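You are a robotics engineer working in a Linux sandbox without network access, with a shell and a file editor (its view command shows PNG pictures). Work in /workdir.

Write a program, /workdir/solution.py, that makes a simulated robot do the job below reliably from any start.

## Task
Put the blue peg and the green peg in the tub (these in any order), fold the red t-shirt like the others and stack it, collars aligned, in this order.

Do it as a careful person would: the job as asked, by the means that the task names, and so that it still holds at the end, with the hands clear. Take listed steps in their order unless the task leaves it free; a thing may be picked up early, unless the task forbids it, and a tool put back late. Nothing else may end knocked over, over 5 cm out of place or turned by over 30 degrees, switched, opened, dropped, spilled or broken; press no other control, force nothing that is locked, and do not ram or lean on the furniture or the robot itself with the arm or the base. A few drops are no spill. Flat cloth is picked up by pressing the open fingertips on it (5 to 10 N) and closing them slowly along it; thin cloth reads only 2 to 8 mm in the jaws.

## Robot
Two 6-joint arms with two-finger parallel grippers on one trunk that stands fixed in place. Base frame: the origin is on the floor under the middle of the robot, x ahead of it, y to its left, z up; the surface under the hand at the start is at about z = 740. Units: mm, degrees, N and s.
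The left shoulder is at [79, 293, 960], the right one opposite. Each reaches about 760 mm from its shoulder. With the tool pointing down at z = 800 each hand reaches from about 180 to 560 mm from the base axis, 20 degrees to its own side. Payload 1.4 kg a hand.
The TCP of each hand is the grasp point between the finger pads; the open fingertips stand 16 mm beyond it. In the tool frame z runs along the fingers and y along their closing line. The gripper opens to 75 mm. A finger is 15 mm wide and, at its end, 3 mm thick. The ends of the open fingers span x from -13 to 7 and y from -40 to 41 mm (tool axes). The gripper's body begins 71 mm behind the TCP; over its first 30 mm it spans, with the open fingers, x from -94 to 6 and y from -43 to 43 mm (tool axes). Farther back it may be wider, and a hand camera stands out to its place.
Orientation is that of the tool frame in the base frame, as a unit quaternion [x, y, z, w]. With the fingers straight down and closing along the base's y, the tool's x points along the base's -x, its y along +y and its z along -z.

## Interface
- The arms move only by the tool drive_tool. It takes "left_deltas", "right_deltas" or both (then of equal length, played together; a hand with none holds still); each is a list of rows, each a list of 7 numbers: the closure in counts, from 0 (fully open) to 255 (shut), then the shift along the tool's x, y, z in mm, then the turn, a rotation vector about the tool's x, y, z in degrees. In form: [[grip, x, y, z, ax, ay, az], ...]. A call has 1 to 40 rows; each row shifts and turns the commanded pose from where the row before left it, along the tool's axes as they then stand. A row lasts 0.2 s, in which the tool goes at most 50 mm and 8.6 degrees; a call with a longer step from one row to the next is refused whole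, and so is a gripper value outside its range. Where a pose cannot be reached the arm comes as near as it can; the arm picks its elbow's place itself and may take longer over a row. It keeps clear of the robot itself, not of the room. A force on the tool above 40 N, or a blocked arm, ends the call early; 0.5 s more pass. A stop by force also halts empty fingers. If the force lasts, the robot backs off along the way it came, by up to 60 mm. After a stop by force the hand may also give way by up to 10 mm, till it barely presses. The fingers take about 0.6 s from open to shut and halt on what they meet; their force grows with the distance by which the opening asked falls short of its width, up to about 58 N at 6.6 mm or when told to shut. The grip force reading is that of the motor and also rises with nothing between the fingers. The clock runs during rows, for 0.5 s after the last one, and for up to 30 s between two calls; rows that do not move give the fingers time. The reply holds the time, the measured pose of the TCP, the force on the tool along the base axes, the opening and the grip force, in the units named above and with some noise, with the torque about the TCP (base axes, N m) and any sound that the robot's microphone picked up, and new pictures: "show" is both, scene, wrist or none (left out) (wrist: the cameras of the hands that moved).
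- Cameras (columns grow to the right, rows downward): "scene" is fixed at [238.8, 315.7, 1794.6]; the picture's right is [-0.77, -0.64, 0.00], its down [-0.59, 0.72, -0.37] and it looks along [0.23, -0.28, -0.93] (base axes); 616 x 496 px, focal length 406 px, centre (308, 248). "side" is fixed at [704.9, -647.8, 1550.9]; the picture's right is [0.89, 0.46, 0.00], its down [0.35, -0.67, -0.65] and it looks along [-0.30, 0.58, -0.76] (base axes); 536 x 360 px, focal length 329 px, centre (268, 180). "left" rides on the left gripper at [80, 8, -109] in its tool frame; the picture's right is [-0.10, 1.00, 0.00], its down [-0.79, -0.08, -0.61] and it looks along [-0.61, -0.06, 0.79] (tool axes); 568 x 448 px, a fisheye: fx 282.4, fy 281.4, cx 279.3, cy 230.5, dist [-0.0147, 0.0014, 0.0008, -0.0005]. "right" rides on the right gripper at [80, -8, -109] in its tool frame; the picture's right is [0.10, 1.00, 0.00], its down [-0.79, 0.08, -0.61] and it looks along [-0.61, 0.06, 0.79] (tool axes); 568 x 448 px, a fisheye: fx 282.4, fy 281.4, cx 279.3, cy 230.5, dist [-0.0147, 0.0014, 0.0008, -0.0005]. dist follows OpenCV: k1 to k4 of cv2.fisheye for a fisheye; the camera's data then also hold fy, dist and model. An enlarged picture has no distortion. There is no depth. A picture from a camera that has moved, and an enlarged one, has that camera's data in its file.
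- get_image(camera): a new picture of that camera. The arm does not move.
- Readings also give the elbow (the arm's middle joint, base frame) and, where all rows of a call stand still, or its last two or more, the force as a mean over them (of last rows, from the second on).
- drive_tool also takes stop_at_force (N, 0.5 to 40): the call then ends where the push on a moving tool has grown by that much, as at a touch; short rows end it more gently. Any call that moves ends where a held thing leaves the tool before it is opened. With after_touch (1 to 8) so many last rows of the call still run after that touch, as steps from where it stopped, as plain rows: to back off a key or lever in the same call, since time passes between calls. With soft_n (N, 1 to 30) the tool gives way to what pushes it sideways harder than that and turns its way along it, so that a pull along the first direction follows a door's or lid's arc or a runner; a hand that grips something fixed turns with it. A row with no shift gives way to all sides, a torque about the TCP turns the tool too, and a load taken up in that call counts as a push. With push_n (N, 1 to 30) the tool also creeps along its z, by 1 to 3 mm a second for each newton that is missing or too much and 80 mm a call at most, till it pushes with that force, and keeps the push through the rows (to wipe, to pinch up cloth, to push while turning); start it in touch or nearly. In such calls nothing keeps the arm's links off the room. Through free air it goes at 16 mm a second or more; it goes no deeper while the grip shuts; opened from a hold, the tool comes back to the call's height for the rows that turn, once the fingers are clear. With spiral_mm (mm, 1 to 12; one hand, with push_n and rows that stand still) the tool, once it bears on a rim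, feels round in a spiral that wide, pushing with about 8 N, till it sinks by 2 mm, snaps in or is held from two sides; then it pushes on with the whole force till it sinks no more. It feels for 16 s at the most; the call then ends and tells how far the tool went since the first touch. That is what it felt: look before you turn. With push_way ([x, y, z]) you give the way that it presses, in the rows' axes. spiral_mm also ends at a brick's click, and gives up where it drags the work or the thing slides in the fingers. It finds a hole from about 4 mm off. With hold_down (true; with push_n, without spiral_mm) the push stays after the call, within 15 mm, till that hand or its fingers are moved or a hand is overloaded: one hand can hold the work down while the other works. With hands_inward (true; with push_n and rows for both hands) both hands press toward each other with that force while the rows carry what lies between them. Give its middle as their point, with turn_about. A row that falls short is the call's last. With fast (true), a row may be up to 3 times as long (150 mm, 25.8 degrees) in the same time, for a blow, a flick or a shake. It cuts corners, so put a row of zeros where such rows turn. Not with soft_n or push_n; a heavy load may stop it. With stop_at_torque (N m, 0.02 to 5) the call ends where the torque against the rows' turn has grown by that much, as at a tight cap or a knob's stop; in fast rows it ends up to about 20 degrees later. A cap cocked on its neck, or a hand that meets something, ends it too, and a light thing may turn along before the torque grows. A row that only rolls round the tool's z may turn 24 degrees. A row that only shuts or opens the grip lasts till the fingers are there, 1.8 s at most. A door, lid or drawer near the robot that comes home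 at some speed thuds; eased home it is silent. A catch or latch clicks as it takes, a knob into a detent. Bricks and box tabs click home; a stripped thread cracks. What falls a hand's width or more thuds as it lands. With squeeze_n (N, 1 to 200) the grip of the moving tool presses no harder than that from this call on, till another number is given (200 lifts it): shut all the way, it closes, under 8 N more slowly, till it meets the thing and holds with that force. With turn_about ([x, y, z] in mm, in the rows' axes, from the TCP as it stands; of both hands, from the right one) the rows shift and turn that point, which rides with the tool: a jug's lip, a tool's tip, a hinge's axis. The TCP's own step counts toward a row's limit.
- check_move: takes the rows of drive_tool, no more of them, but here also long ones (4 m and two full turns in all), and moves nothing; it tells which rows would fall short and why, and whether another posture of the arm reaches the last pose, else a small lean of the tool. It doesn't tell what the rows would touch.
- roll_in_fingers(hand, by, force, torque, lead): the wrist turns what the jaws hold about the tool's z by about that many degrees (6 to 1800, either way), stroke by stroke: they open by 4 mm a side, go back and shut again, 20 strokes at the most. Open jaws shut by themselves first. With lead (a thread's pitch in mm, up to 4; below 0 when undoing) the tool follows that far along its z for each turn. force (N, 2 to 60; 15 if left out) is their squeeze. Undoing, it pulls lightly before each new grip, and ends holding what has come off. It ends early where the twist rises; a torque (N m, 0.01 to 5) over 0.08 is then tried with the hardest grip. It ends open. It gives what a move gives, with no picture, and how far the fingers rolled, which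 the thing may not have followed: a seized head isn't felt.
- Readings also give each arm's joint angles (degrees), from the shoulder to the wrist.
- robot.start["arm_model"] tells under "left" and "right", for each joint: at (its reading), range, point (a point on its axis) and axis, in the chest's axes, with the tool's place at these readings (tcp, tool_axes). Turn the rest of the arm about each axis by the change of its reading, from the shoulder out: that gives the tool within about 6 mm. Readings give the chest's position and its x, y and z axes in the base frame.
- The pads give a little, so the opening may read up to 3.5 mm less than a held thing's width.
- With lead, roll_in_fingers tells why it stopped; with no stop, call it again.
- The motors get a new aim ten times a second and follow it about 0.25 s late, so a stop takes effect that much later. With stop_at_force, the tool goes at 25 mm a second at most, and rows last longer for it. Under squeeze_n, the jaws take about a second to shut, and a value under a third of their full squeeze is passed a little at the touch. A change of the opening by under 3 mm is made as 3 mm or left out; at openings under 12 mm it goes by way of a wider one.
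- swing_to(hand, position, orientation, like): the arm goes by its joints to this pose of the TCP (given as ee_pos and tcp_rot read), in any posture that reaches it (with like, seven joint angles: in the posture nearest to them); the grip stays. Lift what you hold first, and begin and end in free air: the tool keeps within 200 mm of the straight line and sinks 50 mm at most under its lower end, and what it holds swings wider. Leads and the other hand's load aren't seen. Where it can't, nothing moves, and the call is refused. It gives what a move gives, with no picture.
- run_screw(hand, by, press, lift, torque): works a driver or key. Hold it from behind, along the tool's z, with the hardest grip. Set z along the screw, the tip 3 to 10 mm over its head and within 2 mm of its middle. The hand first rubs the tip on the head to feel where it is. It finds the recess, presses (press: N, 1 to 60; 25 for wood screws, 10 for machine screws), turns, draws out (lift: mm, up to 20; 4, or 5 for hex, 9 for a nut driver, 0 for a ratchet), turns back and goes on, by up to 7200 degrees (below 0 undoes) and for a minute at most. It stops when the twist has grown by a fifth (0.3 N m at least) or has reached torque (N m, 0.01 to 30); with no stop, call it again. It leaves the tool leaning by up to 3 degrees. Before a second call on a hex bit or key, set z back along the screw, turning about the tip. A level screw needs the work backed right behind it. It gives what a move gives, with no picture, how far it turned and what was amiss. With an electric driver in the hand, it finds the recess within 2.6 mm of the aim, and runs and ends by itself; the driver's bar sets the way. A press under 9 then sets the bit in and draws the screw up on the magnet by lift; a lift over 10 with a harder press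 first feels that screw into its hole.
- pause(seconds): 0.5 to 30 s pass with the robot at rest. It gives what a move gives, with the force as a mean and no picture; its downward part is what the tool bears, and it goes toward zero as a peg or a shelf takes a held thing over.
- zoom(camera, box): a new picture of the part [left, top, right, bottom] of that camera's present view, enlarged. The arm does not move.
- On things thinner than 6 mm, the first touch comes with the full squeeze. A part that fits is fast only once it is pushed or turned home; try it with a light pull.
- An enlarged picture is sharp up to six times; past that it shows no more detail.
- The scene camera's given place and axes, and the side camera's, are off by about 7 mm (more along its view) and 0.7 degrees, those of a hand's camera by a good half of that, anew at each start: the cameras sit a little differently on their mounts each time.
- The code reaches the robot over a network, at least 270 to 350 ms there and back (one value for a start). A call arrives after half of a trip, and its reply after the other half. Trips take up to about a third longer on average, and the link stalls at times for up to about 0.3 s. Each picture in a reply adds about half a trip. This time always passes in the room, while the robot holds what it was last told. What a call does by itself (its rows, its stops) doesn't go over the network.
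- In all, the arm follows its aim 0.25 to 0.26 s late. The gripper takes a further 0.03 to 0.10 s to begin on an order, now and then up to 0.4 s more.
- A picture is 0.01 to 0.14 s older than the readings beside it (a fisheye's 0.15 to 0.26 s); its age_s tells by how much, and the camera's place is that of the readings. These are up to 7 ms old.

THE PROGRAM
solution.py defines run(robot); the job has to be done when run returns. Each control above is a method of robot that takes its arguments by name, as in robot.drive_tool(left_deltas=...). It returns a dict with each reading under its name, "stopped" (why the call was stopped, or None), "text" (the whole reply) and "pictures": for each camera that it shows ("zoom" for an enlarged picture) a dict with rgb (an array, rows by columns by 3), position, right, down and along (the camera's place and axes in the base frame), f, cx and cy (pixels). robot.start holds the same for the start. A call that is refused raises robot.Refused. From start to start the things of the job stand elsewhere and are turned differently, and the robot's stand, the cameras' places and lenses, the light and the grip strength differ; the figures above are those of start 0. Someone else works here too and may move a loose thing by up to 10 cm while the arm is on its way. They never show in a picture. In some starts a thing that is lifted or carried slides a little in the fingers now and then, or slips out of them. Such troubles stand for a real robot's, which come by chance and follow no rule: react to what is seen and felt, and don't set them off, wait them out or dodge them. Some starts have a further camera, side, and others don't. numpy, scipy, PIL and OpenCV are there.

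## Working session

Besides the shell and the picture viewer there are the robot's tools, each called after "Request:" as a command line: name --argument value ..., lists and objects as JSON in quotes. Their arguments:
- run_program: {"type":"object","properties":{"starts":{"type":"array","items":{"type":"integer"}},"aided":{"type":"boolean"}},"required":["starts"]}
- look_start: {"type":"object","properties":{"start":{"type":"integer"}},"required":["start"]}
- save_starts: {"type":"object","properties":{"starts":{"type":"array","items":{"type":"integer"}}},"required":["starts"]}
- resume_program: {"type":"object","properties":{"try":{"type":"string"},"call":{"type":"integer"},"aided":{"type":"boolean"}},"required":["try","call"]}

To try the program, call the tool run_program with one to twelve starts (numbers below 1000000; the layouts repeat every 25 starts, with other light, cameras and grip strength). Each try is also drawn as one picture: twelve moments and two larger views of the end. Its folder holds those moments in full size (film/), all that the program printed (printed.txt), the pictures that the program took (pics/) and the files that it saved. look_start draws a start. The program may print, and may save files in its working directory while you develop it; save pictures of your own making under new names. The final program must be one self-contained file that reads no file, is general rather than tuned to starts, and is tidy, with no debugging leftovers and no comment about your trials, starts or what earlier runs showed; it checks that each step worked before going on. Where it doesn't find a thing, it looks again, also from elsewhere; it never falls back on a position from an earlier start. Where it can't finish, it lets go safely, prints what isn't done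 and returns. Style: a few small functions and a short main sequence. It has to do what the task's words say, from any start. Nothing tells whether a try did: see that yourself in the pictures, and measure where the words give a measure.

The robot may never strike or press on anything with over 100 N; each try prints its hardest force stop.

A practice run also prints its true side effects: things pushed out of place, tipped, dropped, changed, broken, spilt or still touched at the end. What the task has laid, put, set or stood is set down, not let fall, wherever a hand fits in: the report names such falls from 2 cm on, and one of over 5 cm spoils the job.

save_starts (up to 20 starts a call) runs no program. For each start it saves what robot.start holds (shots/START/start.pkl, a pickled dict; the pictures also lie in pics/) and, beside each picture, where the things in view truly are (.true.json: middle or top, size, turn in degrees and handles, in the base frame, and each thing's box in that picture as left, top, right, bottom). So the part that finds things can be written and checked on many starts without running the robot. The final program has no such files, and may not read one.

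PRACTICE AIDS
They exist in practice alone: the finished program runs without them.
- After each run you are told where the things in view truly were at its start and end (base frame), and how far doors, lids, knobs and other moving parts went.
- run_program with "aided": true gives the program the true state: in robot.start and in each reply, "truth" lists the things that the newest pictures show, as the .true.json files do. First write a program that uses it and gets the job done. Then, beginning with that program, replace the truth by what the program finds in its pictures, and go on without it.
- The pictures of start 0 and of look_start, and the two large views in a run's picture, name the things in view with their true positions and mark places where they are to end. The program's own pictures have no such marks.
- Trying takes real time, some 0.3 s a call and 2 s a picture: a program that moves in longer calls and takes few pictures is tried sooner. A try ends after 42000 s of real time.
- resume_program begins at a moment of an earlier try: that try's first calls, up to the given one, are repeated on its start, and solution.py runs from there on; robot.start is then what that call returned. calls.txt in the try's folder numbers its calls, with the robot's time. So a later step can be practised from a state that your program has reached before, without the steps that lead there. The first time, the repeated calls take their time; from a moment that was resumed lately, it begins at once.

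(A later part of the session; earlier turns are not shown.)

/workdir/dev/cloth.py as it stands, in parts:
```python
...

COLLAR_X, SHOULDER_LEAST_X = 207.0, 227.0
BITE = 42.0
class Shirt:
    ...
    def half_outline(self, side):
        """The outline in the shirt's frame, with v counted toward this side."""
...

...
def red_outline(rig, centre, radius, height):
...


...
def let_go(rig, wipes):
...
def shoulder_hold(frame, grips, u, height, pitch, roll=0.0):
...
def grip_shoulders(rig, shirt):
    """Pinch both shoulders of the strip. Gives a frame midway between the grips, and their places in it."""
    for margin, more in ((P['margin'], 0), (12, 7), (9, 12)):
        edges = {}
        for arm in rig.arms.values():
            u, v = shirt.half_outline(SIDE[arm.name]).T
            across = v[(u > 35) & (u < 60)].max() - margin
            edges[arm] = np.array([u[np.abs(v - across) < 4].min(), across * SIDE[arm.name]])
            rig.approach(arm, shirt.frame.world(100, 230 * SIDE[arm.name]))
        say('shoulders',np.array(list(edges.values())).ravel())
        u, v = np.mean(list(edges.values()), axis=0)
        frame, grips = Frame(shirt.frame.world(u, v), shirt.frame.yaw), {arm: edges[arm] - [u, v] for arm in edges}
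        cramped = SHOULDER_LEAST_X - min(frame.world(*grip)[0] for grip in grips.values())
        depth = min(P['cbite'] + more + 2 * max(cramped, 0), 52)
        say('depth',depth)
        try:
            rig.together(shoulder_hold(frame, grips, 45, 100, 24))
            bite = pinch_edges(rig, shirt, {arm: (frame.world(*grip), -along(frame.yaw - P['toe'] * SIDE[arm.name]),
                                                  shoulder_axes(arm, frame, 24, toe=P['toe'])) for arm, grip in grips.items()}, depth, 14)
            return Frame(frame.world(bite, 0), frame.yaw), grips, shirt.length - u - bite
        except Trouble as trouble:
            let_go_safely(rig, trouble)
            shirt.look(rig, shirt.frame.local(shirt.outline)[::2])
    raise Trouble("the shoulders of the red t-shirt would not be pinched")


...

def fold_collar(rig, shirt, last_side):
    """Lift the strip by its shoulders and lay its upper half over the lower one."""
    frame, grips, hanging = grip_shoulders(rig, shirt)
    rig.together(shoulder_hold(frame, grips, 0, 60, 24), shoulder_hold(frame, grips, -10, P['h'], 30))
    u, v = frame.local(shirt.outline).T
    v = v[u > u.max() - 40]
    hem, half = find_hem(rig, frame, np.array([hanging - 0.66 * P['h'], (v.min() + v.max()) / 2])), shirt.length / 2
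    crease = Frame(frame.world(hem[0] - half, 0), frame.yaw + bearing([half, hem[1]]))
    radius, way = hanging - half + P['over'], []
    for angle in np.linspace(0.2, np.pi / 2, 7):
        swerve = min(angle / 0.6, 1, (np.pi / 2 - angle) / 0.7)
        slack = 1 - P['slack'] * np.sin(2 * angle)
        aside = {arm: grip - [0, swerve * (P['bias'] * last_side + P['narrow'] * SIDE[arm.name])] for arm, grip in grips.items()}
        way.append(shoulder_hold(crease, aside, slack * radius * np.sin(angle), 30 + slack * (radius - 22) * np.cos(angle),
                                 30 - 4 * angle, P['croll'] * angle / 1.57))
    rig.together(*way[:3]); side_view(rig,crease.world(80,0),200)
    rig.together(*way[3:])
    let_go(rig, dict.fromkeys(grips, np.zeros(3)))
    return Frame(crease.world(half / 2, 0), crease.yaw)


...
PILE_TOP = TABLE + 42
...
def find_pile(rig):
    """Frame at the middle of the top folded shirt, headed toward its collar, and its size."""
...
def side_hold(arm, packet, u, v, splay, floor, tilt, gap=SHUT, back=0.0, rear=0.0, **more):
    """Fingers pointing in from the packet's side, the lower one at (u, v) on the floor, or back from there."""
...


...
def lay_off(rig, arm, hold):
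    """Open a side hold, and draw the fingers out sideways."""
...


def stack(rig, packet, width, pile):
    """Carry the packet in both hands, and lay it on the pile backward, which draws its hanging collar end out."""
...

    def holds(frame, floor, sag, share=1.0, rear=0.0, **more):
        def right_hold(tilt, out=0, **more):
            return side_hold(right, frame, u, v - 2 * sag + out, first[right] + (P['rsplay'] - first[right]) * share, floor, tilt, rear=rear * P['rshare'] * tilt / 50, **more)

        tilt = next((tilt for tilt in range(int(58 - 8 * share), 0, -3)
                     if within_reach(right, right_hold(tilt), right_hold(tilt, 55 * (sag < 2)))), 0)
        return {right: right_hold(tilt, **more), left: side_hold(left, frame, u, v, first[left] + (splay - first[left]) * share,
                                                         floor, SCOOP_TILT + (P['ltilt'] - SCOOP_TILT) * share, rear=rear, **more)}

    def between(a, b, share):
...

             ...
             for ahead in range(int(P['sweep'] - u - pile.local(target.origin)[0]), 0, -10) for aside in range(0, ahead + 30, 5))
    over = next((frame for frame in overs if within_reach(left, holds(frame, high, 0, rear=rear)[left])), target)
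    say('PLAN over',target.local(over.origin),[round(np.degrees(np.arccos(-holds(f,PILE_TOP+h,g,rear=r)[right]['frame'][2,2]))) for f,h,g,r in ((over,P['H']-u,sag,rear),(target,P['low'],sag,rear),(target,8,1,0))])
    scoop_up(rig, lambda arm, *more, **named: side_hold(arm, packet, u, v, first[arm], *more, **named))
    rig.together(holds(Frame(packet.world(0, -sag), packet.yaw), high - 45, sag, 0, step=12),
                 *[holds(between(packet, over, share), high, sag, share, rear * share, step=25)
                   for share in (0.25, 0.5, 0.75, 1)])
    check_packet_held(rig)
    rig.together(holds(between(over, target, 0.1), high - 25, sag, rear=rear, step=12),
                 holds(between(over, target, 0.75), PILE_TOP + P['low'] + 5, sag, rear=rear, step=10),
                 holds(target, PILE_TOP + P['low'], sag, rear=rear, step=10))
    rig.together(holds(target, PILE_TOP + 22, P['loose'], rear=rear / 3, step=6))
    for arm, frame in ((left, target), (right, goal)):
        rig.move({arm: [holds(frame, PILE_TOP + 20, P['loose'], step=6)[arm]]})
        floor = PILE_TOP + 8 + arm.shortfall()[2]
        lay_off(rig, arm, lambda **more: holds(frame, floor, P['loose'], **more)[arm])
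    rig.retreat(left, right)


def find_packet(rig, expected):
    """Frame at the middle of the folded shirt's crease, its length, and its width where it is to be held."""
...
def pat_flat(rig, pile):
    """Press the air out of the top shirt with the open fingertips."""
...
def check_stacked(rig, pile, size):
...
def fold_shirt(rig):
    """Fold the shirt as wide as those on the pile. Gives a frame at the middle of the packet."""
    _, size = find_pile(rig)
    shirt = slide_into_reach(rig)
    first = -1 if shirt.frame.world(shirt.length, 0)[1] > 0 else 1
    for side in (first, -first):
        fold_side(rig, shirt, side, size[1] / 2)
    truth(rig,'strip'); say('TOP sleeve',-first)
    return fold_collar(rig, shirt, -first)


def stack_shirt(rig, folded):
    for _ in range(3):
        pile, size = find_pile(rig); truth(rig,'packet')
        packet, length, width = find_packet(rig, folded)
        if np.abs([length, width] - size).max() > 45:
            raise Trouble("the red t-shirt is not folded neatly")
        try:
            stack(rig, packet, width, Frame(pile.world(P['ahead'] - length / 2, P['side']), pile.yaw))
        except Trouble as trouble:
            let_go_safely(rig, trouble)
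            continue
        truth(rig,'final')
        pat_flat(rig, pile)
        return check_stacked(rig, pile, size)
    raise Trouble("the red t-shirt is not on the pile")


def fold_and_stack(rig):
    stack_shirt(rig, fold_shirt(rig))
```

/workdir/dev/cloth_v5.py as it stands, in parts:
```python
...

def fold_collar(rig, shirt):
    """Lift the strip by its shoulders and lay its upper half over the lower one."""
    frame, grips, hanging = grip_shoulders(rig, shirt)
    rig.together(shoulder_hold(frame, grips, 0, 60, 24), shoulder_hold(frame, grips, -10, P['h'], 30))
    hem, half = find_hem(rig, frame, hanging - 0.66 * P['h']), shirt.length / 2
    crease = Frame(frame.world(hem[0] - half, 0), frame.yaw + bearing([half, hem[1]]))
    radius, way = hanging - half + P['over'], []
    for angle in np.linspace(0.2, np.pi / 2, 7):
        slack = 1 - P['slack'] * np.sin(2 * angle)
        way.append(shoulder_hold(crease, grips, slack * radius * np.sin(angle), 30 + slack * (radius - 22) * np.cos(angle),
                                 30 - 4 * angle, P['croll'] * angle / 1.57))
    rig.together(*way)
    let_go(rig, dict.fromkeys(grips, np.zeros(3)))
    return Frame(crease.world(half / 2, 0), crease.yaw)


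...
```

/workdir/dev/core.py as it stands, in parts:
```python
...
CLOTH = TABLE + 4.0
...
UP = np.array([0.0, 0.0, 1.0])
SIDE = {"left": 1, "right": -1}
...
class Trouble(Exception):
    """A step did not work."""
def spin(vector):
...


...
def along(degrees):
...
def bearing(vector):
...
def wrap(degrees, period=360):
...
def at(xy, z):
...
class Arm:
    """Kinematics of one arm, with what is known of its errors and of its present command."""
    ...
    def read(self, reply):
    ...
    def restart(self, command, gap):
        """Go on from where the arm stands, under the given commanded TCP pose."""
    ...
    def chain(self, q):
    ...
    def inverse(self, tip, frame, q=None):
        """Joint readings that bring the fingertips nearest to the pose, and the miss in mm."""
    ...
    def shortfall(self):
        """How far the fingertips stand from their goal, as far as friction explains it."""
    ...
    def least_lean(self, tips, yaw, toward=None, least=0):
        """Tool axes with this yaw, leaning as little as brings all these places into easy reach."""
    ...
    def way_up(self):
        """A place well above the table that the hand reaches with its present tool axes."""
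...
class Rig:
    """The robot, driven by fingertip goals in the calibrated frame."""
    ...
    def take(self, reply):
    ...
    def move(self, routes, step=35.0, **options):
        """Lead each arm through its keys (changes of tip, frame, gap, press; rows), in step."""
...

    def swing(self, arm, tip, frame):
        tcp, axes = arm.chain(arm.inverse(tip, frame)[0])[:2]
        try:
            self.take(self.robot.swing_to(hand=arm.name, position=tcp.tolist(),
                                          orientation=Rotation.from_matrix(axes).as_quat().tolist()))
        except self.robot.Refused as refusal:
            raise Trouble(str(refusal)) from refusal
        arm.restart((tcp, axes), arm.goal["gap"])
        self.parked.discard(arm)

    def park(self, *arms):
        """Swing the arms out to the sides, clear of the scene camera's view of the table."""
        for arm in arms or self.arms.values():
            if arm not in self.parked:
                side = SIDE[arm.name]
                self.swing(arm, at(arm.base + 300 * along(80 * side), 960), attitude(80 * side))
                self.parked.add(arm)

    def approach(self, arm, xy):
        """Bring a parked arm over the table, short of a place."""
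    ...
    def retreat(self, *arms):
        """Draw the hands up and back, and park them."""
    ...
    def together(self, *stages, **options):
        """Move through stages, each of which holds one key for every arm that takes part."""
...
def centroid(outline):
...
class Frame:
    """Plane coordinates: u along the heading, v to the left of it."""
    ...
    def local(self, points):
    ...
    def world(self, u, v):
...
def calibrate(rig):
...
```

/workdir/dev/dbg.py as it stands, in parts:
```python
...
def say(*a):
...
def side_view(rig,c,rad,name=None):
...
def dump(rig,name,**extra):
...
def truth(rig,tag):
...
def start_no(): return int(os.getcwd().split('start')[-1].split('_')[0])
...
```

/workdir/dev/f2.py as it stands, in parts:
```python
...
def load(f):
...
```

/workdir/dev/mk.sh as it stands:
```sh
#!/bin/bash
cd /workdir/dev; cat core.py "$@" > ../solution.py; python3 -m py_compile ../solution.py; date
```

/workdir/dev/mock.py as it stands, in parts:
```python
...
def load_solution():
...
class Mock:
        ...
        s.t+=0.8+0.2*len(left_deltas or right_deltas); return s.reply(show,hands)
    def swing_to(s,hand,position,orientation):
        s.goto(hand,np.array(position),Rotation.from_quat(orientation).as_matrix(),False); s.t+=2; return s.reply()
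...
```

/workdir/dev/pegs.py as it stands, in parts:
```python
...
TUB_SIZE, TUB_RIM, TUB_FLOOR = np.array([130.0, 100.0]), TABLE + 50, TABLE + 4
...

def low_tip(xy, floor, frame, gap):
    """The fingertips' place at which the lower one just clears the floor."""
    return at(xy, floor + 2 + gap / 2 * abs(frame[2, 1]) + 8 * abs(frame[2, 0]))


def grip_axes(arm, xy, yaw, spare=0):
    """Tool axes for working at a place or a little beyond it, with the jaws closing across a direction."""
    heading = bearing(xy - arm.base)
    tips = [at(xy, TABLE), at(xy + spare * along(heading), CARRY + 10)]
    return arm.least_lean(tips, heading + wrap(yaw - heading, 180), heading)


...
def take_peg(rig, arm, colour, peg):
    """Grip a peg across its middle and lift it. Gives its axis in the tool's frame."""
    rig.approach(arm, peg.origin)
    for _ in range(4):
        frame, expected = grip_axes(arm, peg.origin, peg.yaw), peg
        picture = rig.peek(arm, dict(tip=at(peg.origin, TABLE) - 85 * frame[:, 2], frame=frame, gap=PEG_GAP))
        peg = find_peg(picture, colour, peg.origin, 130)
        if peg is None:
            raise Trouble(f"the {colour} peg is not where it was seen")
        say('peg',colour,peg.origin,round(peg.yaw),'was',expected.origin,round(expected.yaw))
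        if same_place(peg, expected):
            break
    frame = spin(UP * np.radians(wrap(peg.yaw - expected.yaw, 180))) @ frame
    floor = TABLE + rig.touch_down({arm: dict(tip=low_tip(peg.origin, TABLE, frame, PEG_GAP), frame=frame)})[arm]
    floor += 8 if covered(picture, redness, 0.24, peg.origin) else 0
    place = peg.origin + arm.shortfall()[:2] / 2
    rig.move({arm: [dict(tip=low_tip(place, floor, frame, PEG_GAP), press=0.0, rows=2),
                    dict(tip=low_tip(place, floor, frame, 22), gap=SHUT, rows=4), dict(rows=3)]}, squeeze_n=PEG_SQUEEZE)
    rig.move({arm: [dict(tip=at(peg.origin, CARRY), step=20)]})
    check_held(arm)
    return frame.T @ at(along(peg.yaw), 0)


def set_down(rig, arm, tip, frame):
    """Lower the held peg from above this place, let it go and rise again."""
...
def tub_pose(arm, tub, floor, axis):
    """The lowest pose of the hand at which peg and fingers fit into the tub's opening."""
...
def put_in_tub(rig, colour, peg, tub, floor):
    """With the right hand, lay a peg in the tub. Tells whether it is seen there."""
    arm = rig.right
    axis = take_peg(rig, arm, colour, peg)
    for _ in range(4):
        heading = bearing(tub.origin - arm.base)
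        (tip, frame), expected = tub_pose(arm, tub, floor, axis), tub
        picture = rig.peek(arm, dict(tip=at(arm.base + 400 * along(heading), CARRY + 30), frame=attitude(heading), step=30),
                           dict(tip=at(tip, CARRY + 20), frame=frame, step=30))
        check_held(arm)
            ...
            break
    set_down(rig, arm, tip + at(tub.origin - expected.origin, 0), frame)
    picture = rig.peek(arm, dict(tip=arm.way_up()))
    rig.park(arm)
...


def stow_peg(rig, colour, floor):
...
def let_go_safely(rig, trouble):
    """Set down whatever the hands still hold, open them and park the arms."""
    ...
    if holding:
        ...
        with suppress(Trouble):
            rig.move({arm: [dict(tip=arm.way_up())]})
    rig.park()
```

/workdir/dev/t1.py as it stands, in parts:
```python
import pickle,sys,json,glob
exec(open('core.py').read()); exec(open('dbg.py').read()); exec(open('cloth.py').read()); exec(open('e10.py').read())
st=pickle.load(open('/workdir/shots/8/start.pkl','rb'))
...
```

View /workdir/m0.png

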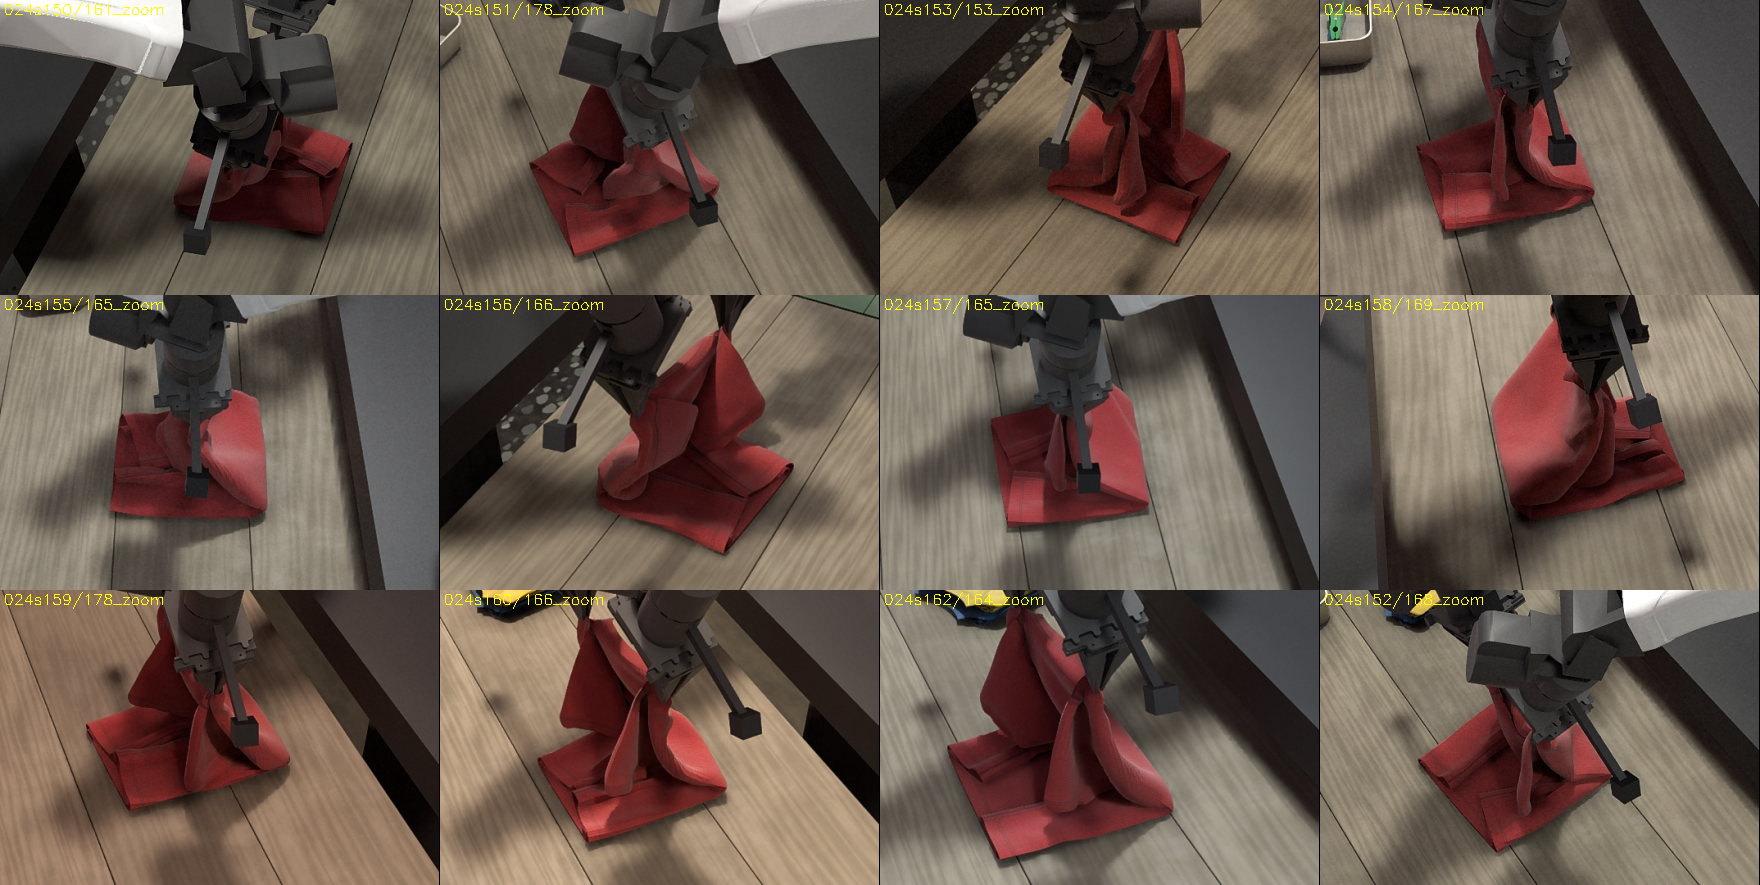

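```bash
cd /workdir/dev; python3 - <<'E'
s=open('core.py').read()
old=s[s.index("    def swing(self"):s.index("    def park(self")]
new='''    def swing(self, arm, tip, frame):
        tcp, axes = arm.chain(arm.inverse(tip, frame)[0])[:2]
        for _ in range(3):
            with suppress(self.robot.Refused):
                self.take(self.robot.swing_to(hand=arm.name, position=tcp.tolist(),
                                              orientation=Rotation.from_matrix(axes).as_quat().tolist()))
                arm.restart((tcp, axes), arm.goal["gap"])
                return self.parked.discard(arm)
            say('REFUSED')
            self.robot.pause(seconds=1)
        raise Trouble(f"the {arm.name} arm finds no way to {tip.round()}")

'''
s=s.replace(old,new); open('core.py','w').write(s)

s=open('pegs.py').read()
s=s.replace('''def low_tip(''','''def aligned(frame, yaw):
    """The same frame, headed whichever of its two ways lies nearer to yaw."""
    return Frame(frame.origin, yaw + wrap(frame.yaw - yaw, 180))


def low_tip(''')
s=s.replace("return arm.least_lean(tips, heading + wrap(yaw - heading, 180), heading)","return arm.least_lean(tips, yaw, heading)")
s=s.replace('''        frame, expected = grip_axes(arm, peg.origin, peg.yaw), peg
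''','''        expected = aligned(peg, bearing(peg.origin - arm.base))
        frame = grip_axes(arm, expected.origin, expected.yaw)
''')
s=s.replace("    frame = spin(UP * np.radians(wrap(peg.yaw - expected.yaw, 180))) @ frame\n","    frame = grip_axes(arm, peg.origin, aligned(peg, expected.yaw).yaw)\n")
s=s.replace("        (tip, frame), expected = tub_pose(arm, tub, floor, axis), tub\n","        expected = aligned(tub, heading)\n        tip, frame = tub_pose(arm, expected, floor, axis)\n")
s=s.replace("    set_down(rig, arm, tip + at(tub.origin - expected.origin, 0), frame)\n","    set_down(rig, arm, *tub_pose(arm, aligned(tub, expected.yaw), floor, axis))\n")
s=s.replace("""            rig.move({arm: [dict(tip=arm.way_up())]})
    rig.park()""","""            rig.move({arm: [dict(tip=arm.way_up())]})
        with suppress(Trouble):
            rig.park(arm)""")
open('pegs.py','w').write(s)

s=open('cloth.py').read()
s=s.replace("COLLAR_X, SHOULDER_LEAST_X = 207.0, 227.0","COLLAR_X, SHOULDER_GRIP_LEAST_X = 207.0, 237.0")
old=s[s.index("    for margin, more in ((P['margin']"):s.index("        try:\n            rig.together(shoulder_hold(frame, grips, 45")]
new='''    for margin, more in ((P['margin'], 0), (12, 7), (9, 12)):
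        edges = {}
        for arm in rig.arms.values():
            u, v = shirt.half_outline(SIDE[arm.name]).T
            widest = v[(u > 35) & (u < 60)].max()
            across = np.clip(widest - margin, min(70, widest - 9), 79)
            edges[arm] = np.array([u[np.abs(v - across) < 4].min(), across * SIDE[arm.name]])
            rig.approach(arm, shirt.frame.world(100, 230 * SIDE[arm.name]))
        say('shoulders',np.array(list(edges.values())).ravel())
        u, v = np.mean(list(edges.values()), axis=0)
        frame, grips = Frame(shirt.frame.world(u, v), shirt.frame.yaw), {arm: edges[arm] - [u, v] for arm in edges}
        depth = max(P['line'] - u, 32) + more
        room = min(frame.world(*grip)[0] for grip in grips.values()) - SHOULDER_GRIP_LEAST_X
        spare = np.clip(2 * room + depth, -6, 14)
        say('depth',round(depth),round(spare))
'''
s=s.replace(old,new).replace("for arm, grip in grips.items()}, depth, 14)","for arm, grip in grips.items()}, depth, spare)")
old=s[s.index("        swerve = min("):s.index("    let_go(rig, dict.fromkeys(grips")]
new='''        way.append(shoulder_hold(crease, grips, radius * np.sin(angle), 30 + (radius - 22) * np.cos(angle),
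                                 30 - 4 * angle, P['croll'] * angle / 1.57 + P['flip'] * np.sin(2 * angle)))
    rig.together(*way)
'''
s=s.replace(old,new).replace("def fold_collar(rig, shirt, last_side):","def fold_collar(rig, shirt):").replace("fold_collar(rig, shirt, -first)","fold_collar(rig, shirt)").replace("; say('TOP sleeve',-first)","")
s=s.replace("let_go(rig, dict.fromkeys(grips, np.zeros(3)))","let_go(rig, dict.fromkeys(grips, at(P['cwipe'] * along(crease.yaw), P['cwipe'] / 4)))")
# landing
s=s.replace("def holds(frame, floor, sag, share=1.0, rear=0.0, **more):","def holds(frame, floor, sag, share=1.0, rear=0.0, lag=0.0, **more):").replace("side_hold(right, frame, u, v - 2 * sag + out,","side_hold(right, frame, u - lag, v - 2 * sag + out,")
old=s[s.index("    rig.together(holds(between(over, target, 0.1)"):s.index("    rig.retreat(left, right)")]
new='''    lag, drag = P['lag'] * target.local(over.origin)[1], np.linalg.norm(goal.origin - target.origin)
    rig.together(holds(between(over, target, 0.1), high - 25, sag, rear=rear, step=12),
                 holds(between(over, target, 0.75), PILE_TOP + P['low'] + 5, sag, rear=rear, lag=lag, step=10),
                 holds(target, PILE_TOP + P['low'], sag, rear=rear, lag=lag, step=10),
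                 holds(target, PILE_TOP + 22, P['loose'], rear=rear / 3, lag=lag, step=6))
    for arm, frame in ((left, target), (right, goal)):
        lift = P['lift'] * drag * (arm is right)
        rig.move({arm: [holds(between(target, frame, share), PILE_TOP + 20 + height, P['loose'], lag=lag, step=6)[arm]
                        for share, height in ((0.2, lift), (0.85, lift), (1, 0))]})
        floor = PILE_TOP + 8 + arm.shortfall()[2]
        lay_off(rig, arm, lambda **more: holds(frame, floor, P['loose'], lag=lag, **more)[arm])
'''
s=s.replace(old,new)
old=s[s.index("def stack_shirt"):s.index("def fold_and_stack")]
new='''def stack_shirt(rig, folded):
    """Move the folded shirt from its place on the table onto the pile."""
    for _ in range(3):
        pile, size = find_pile(rig); truth(rig,'packet')
        packet, length, width = find_packet(rig, folded)
        if np.abs([length, width] - size).max() > 55:
            raise Trouble("the red t-shirt is not folded neatly")
        try:
            stack(rig, packet, width, Frame(pile.world(P['ahead'] - max(length, size[0] - 4) / 2, P['side']), pile.yaw))
        except Trouble as trouble:
            let_go_safely(rig, trouble)
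        folded = Frame(centroid(red_outline(rig, (folded.origin + pile.origin) / 2, 450, CLOTH)), folded.yaw)
        if np.linalg.norm(folded.origin - pile.origin) < 100:
            truth(rig,'final')
            pat_flat(rig, pile)
            return check_stacked(rig, pile, size)
    raise Trouble("the red t-shirt is not on the pile")


'''
s=s.replace(old,new)
open('cloth.py','w').write(s)
E
cat > e19.py <<'E'

P=dict(spress=3.,back=54,more=0,wipe=45,wdir=90,wrise=8,rise=55,short1=8,short2=0,margin=15,spread=8,h=275,over=34,croll=-10,toe=10,
       depth=37,ltilt=74,H=230,low=35,sag=2,sweep=180,loose=1,side=-6,g=75,rear=25,rshare=.6,rsplay=-25,share=0.3,sbite=42,swipe=55,ahead=4,
       line=56,flip=0,cwipe=0,lag=.09,lift=.5)
VARIANTS={0:dict(),1:dict(cwipe=20),2:dict(),3:dict(flip=-20),4:dict(),5:dict(flip=-20),6:dict(),7:dict(cwipe=20),8:dict(),9:dict(line=66,flip=-25),10:dict(line=66,cwipe=25),11:dict(),12:dict()}
def experiment(robot):
    rig=Rig(robot); P.update(VARIANTS[start_no()%25]); say(VARIANTS[start_no()%25])
    say('fit',calibrate(rig)); dump(rig,'cal'); truth(rig,'start')
    try:
        stow_peg(rig,'blue',TUB_FLOOR); stow_peg(rig,'green',TUB_FLOOR+12)
    except Trouble as t: say('PEGFAIL',t)
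    try: fold_and_stack(rig)
    finally:
        side_view(rig,[320,-410],220); truth(rig,'final')
E
sed -i 's/def swing_to(s,hand/def pause(s,seconds): return s.reply()\n    def swing_to(s,hand/' mock.py
./mk.sh dbg.py pegs.py cloth.py e19.py; timeout 550 python3 mock.py 'PLAN |FAILED|TROUBLE|depth' 2>&1 | grep -v "PLAN first" | cut -c1-250 | tr '\n' ' ' | sed 's/== /\n/g'; ls *.py
```

```text
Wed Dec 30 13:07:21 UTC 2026

0     depth 44 14    PLAN 75 0 0 0    PLAN over [105.  15.] [8, 49, 50] 
1     depth 45 14    PLAN 75 0 8 -10    PLAN over [100.  50.] [30, 52, 35] 
2     depth 45 14    PLAN 75 0 0 -10    PLAN over [105.  20.] [21, 52, 35] 
3     depth 45 14    PLAN 75 0 0 0    PLAN over [105.   0.] [0, 36, 38] 
4     depth 45 -6    PLAN 75 0 8 -20    PLAN over [100.   0.] [24, 52, 35] 
5     depth 44 -3    PLAN 75 0 0 -15    PLAN over [105.   0.] [39, 52, 35] 
6     depth 44 14    PLAN 75 0 0 35    PLAN over [ 85. 110.] [52, 52, 35] 
7     depth 44 14    PLAN 75 0 0 0    PLAN over [105.  15.] [18, 52, 35] 
8     depth 45 14    PLAN 75 0 24 -20    PLAN over [91. 25.] [15, 42, 35] 
9     depth 55 14    PLAN 75 0 0 5    PLAN over [105.  60.] [18, 46, 35] 
10     depth 55 14    PLAN 75 0 0 0    PLAN over [105.  40.] [8, 42, 41] 
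11     depth 44 14    PLAN 75 0 0 -5    PLAN over [105.  -0.] [8, 46, 47] 
12     depth 44 14    PLAN 75 10 56 -30    PLAN over [63.  5.] [11, 36, 35] a1.py
a2.py
a3.py
a4.py
a5.py
a6.py
a7.py
a8.py
a9.py
b1.py
b2.py
b3.py
b4.py
b5.py
b6.py
b7.py
build_019.py
c1.py
cloth.py
cloth_v1.py
cloth_v2.py
cloth_v3.py
cloth_v4.py
cloth_v5.py
core.py
core_v1.py
core_v2.py
core_v3.py
core_v4.py
dbg.py
e1.py
e10.py
e11.py
e12.py
e13.py
e14.py
e15.py
e16.py
e17.py
e18.py
e19.py
e2.py
e3.py
e4.py
e5.py
e6.py
e7.py
e8.py
e9.py
f1.py
f2.py
f3.py
f4.py
kin.py
lib.py
mock.py
p1.py
pegs.py
pegs_v1.py
pegs_v2.py
pegs_v5.py
sheet.py
st.py
t1.py
view.py
```

```bash
cd /workdir/dev; cat > tp.py <<'E'
import mock,pickle,numpy as np
S=mock.load_solution()
TUBS=[(601,-387,-83),(574,-357,-56),(533,-441,-75),(647,-342,-73),(543,-225,-98),(570,-248,-79),(632,-323,-61),(577,-380,-115),(552,-446,-110),(615,-415,-60),(611,-296,-98),(635,-388,-109),(680,-450,-90),(690,-300,-120),(520,-200,-60)]
st=pickle.load(open('/workdir/shots/0/start.pkl','rb')); arm=S.Arm('right',st)
for t in TUBS:
    tub=S.Frame(t[:2],t[2]); h=S.bearing(tub.origin-arm.base); out=[]
    for d in (-8,0,8):
        e=S.aligned(S.Frame(t[:2],t[2]+d),h)
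        try:
            tip,fr=S.tub_pose(arm,e,S.TUB_FLOOR,np.array([1.,0,0])); q=arm.inverse(tip,fr)[0]
            out.append((round(e.yaw),round(tip[2]),round(np.degrees(np.arccos(-fr[2,2]))),round(np.degrees(q[5])),round(np.degrees(q[2]))))
        except S.Trouble as x: out.append(str(x))
    print(t,out)
E
python3 tp.py
```

```text
(601, -387, -83) [(-91, 753, 10, 90, 46), (-83, 753, 12, 82, 47), (-75, 754, 14, 74, 49)]
(574, -357, -56) [(-64, 752, 6, 66, 47), (-56, 754, 10, 58, 54), (-48, 754, 8, 50, 46)]
(533, -441, -75) [(-83, 749, 0, 62, 49), (-75, 749, 0, 67, 49), (-67, 750, 2, 59, 51)]
(647, -342, -73) [(-81, 757, 22, 74, 45), (-73, 760, 24, 66, 47), (-65, 759, 24, 70, 48)]
(543, -225, -98) [(74, 749, 0, -61, 51), (82, 749, 0, -69, 55), (90, 749, 0, -77, 58)]
(570, -248, -79) [(93, 749, 0, -95, 48), (-79, 749, 0, 93, 47), (-71, 750, 2, 85, 48)]
(632, -323, -61) [(-69, 758, 20, 63, 47), (-61, 758, 20, 67, 47), (-53, 760, 22, 60, 52)]
(577, -380, -115) [(57, 752, 8, -74, 51), (65, 751, 6, -82, 49), (73, 751, 6, -90, 53)]
(552, -446, -110) [(62, 750, 2, -86, 48), (70, 749, 0, -94, 47), (-102, 749, 0, 93, 47)]
(615, -415, -60) [(-68, 758, 20, 65, 50), (-60, 760, 20, 57, 49), (-52, 762, 22, 50, 53)]
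(611, -296, -98) [(74, 755, 14, -70, 48), (82, 753, 12, -89, 49), (90, 753, 10, -97, 47)]
(635, -388, -109) [(63, 756, 20, -80, 44), (71, 756, 20, -76, 45), (79, 756, 20, -84, 49)]
(680, -450, -90) [(-98, 767, 36, 82, 49), (-90, 768, 36, 74, 46), (-82, 769, 38, 66, 48)]
(690, -300, -120) [(52, 765, 34, -61, 46), (60, 768, 32, -69, 41), (68, 766, 34, -65, 43)]
(520, -200, -60) [(-68, 749, 0, 76, 67), (-60, 749, 0, 68, 65), (-52, 749, 0, 60, 62)]
```

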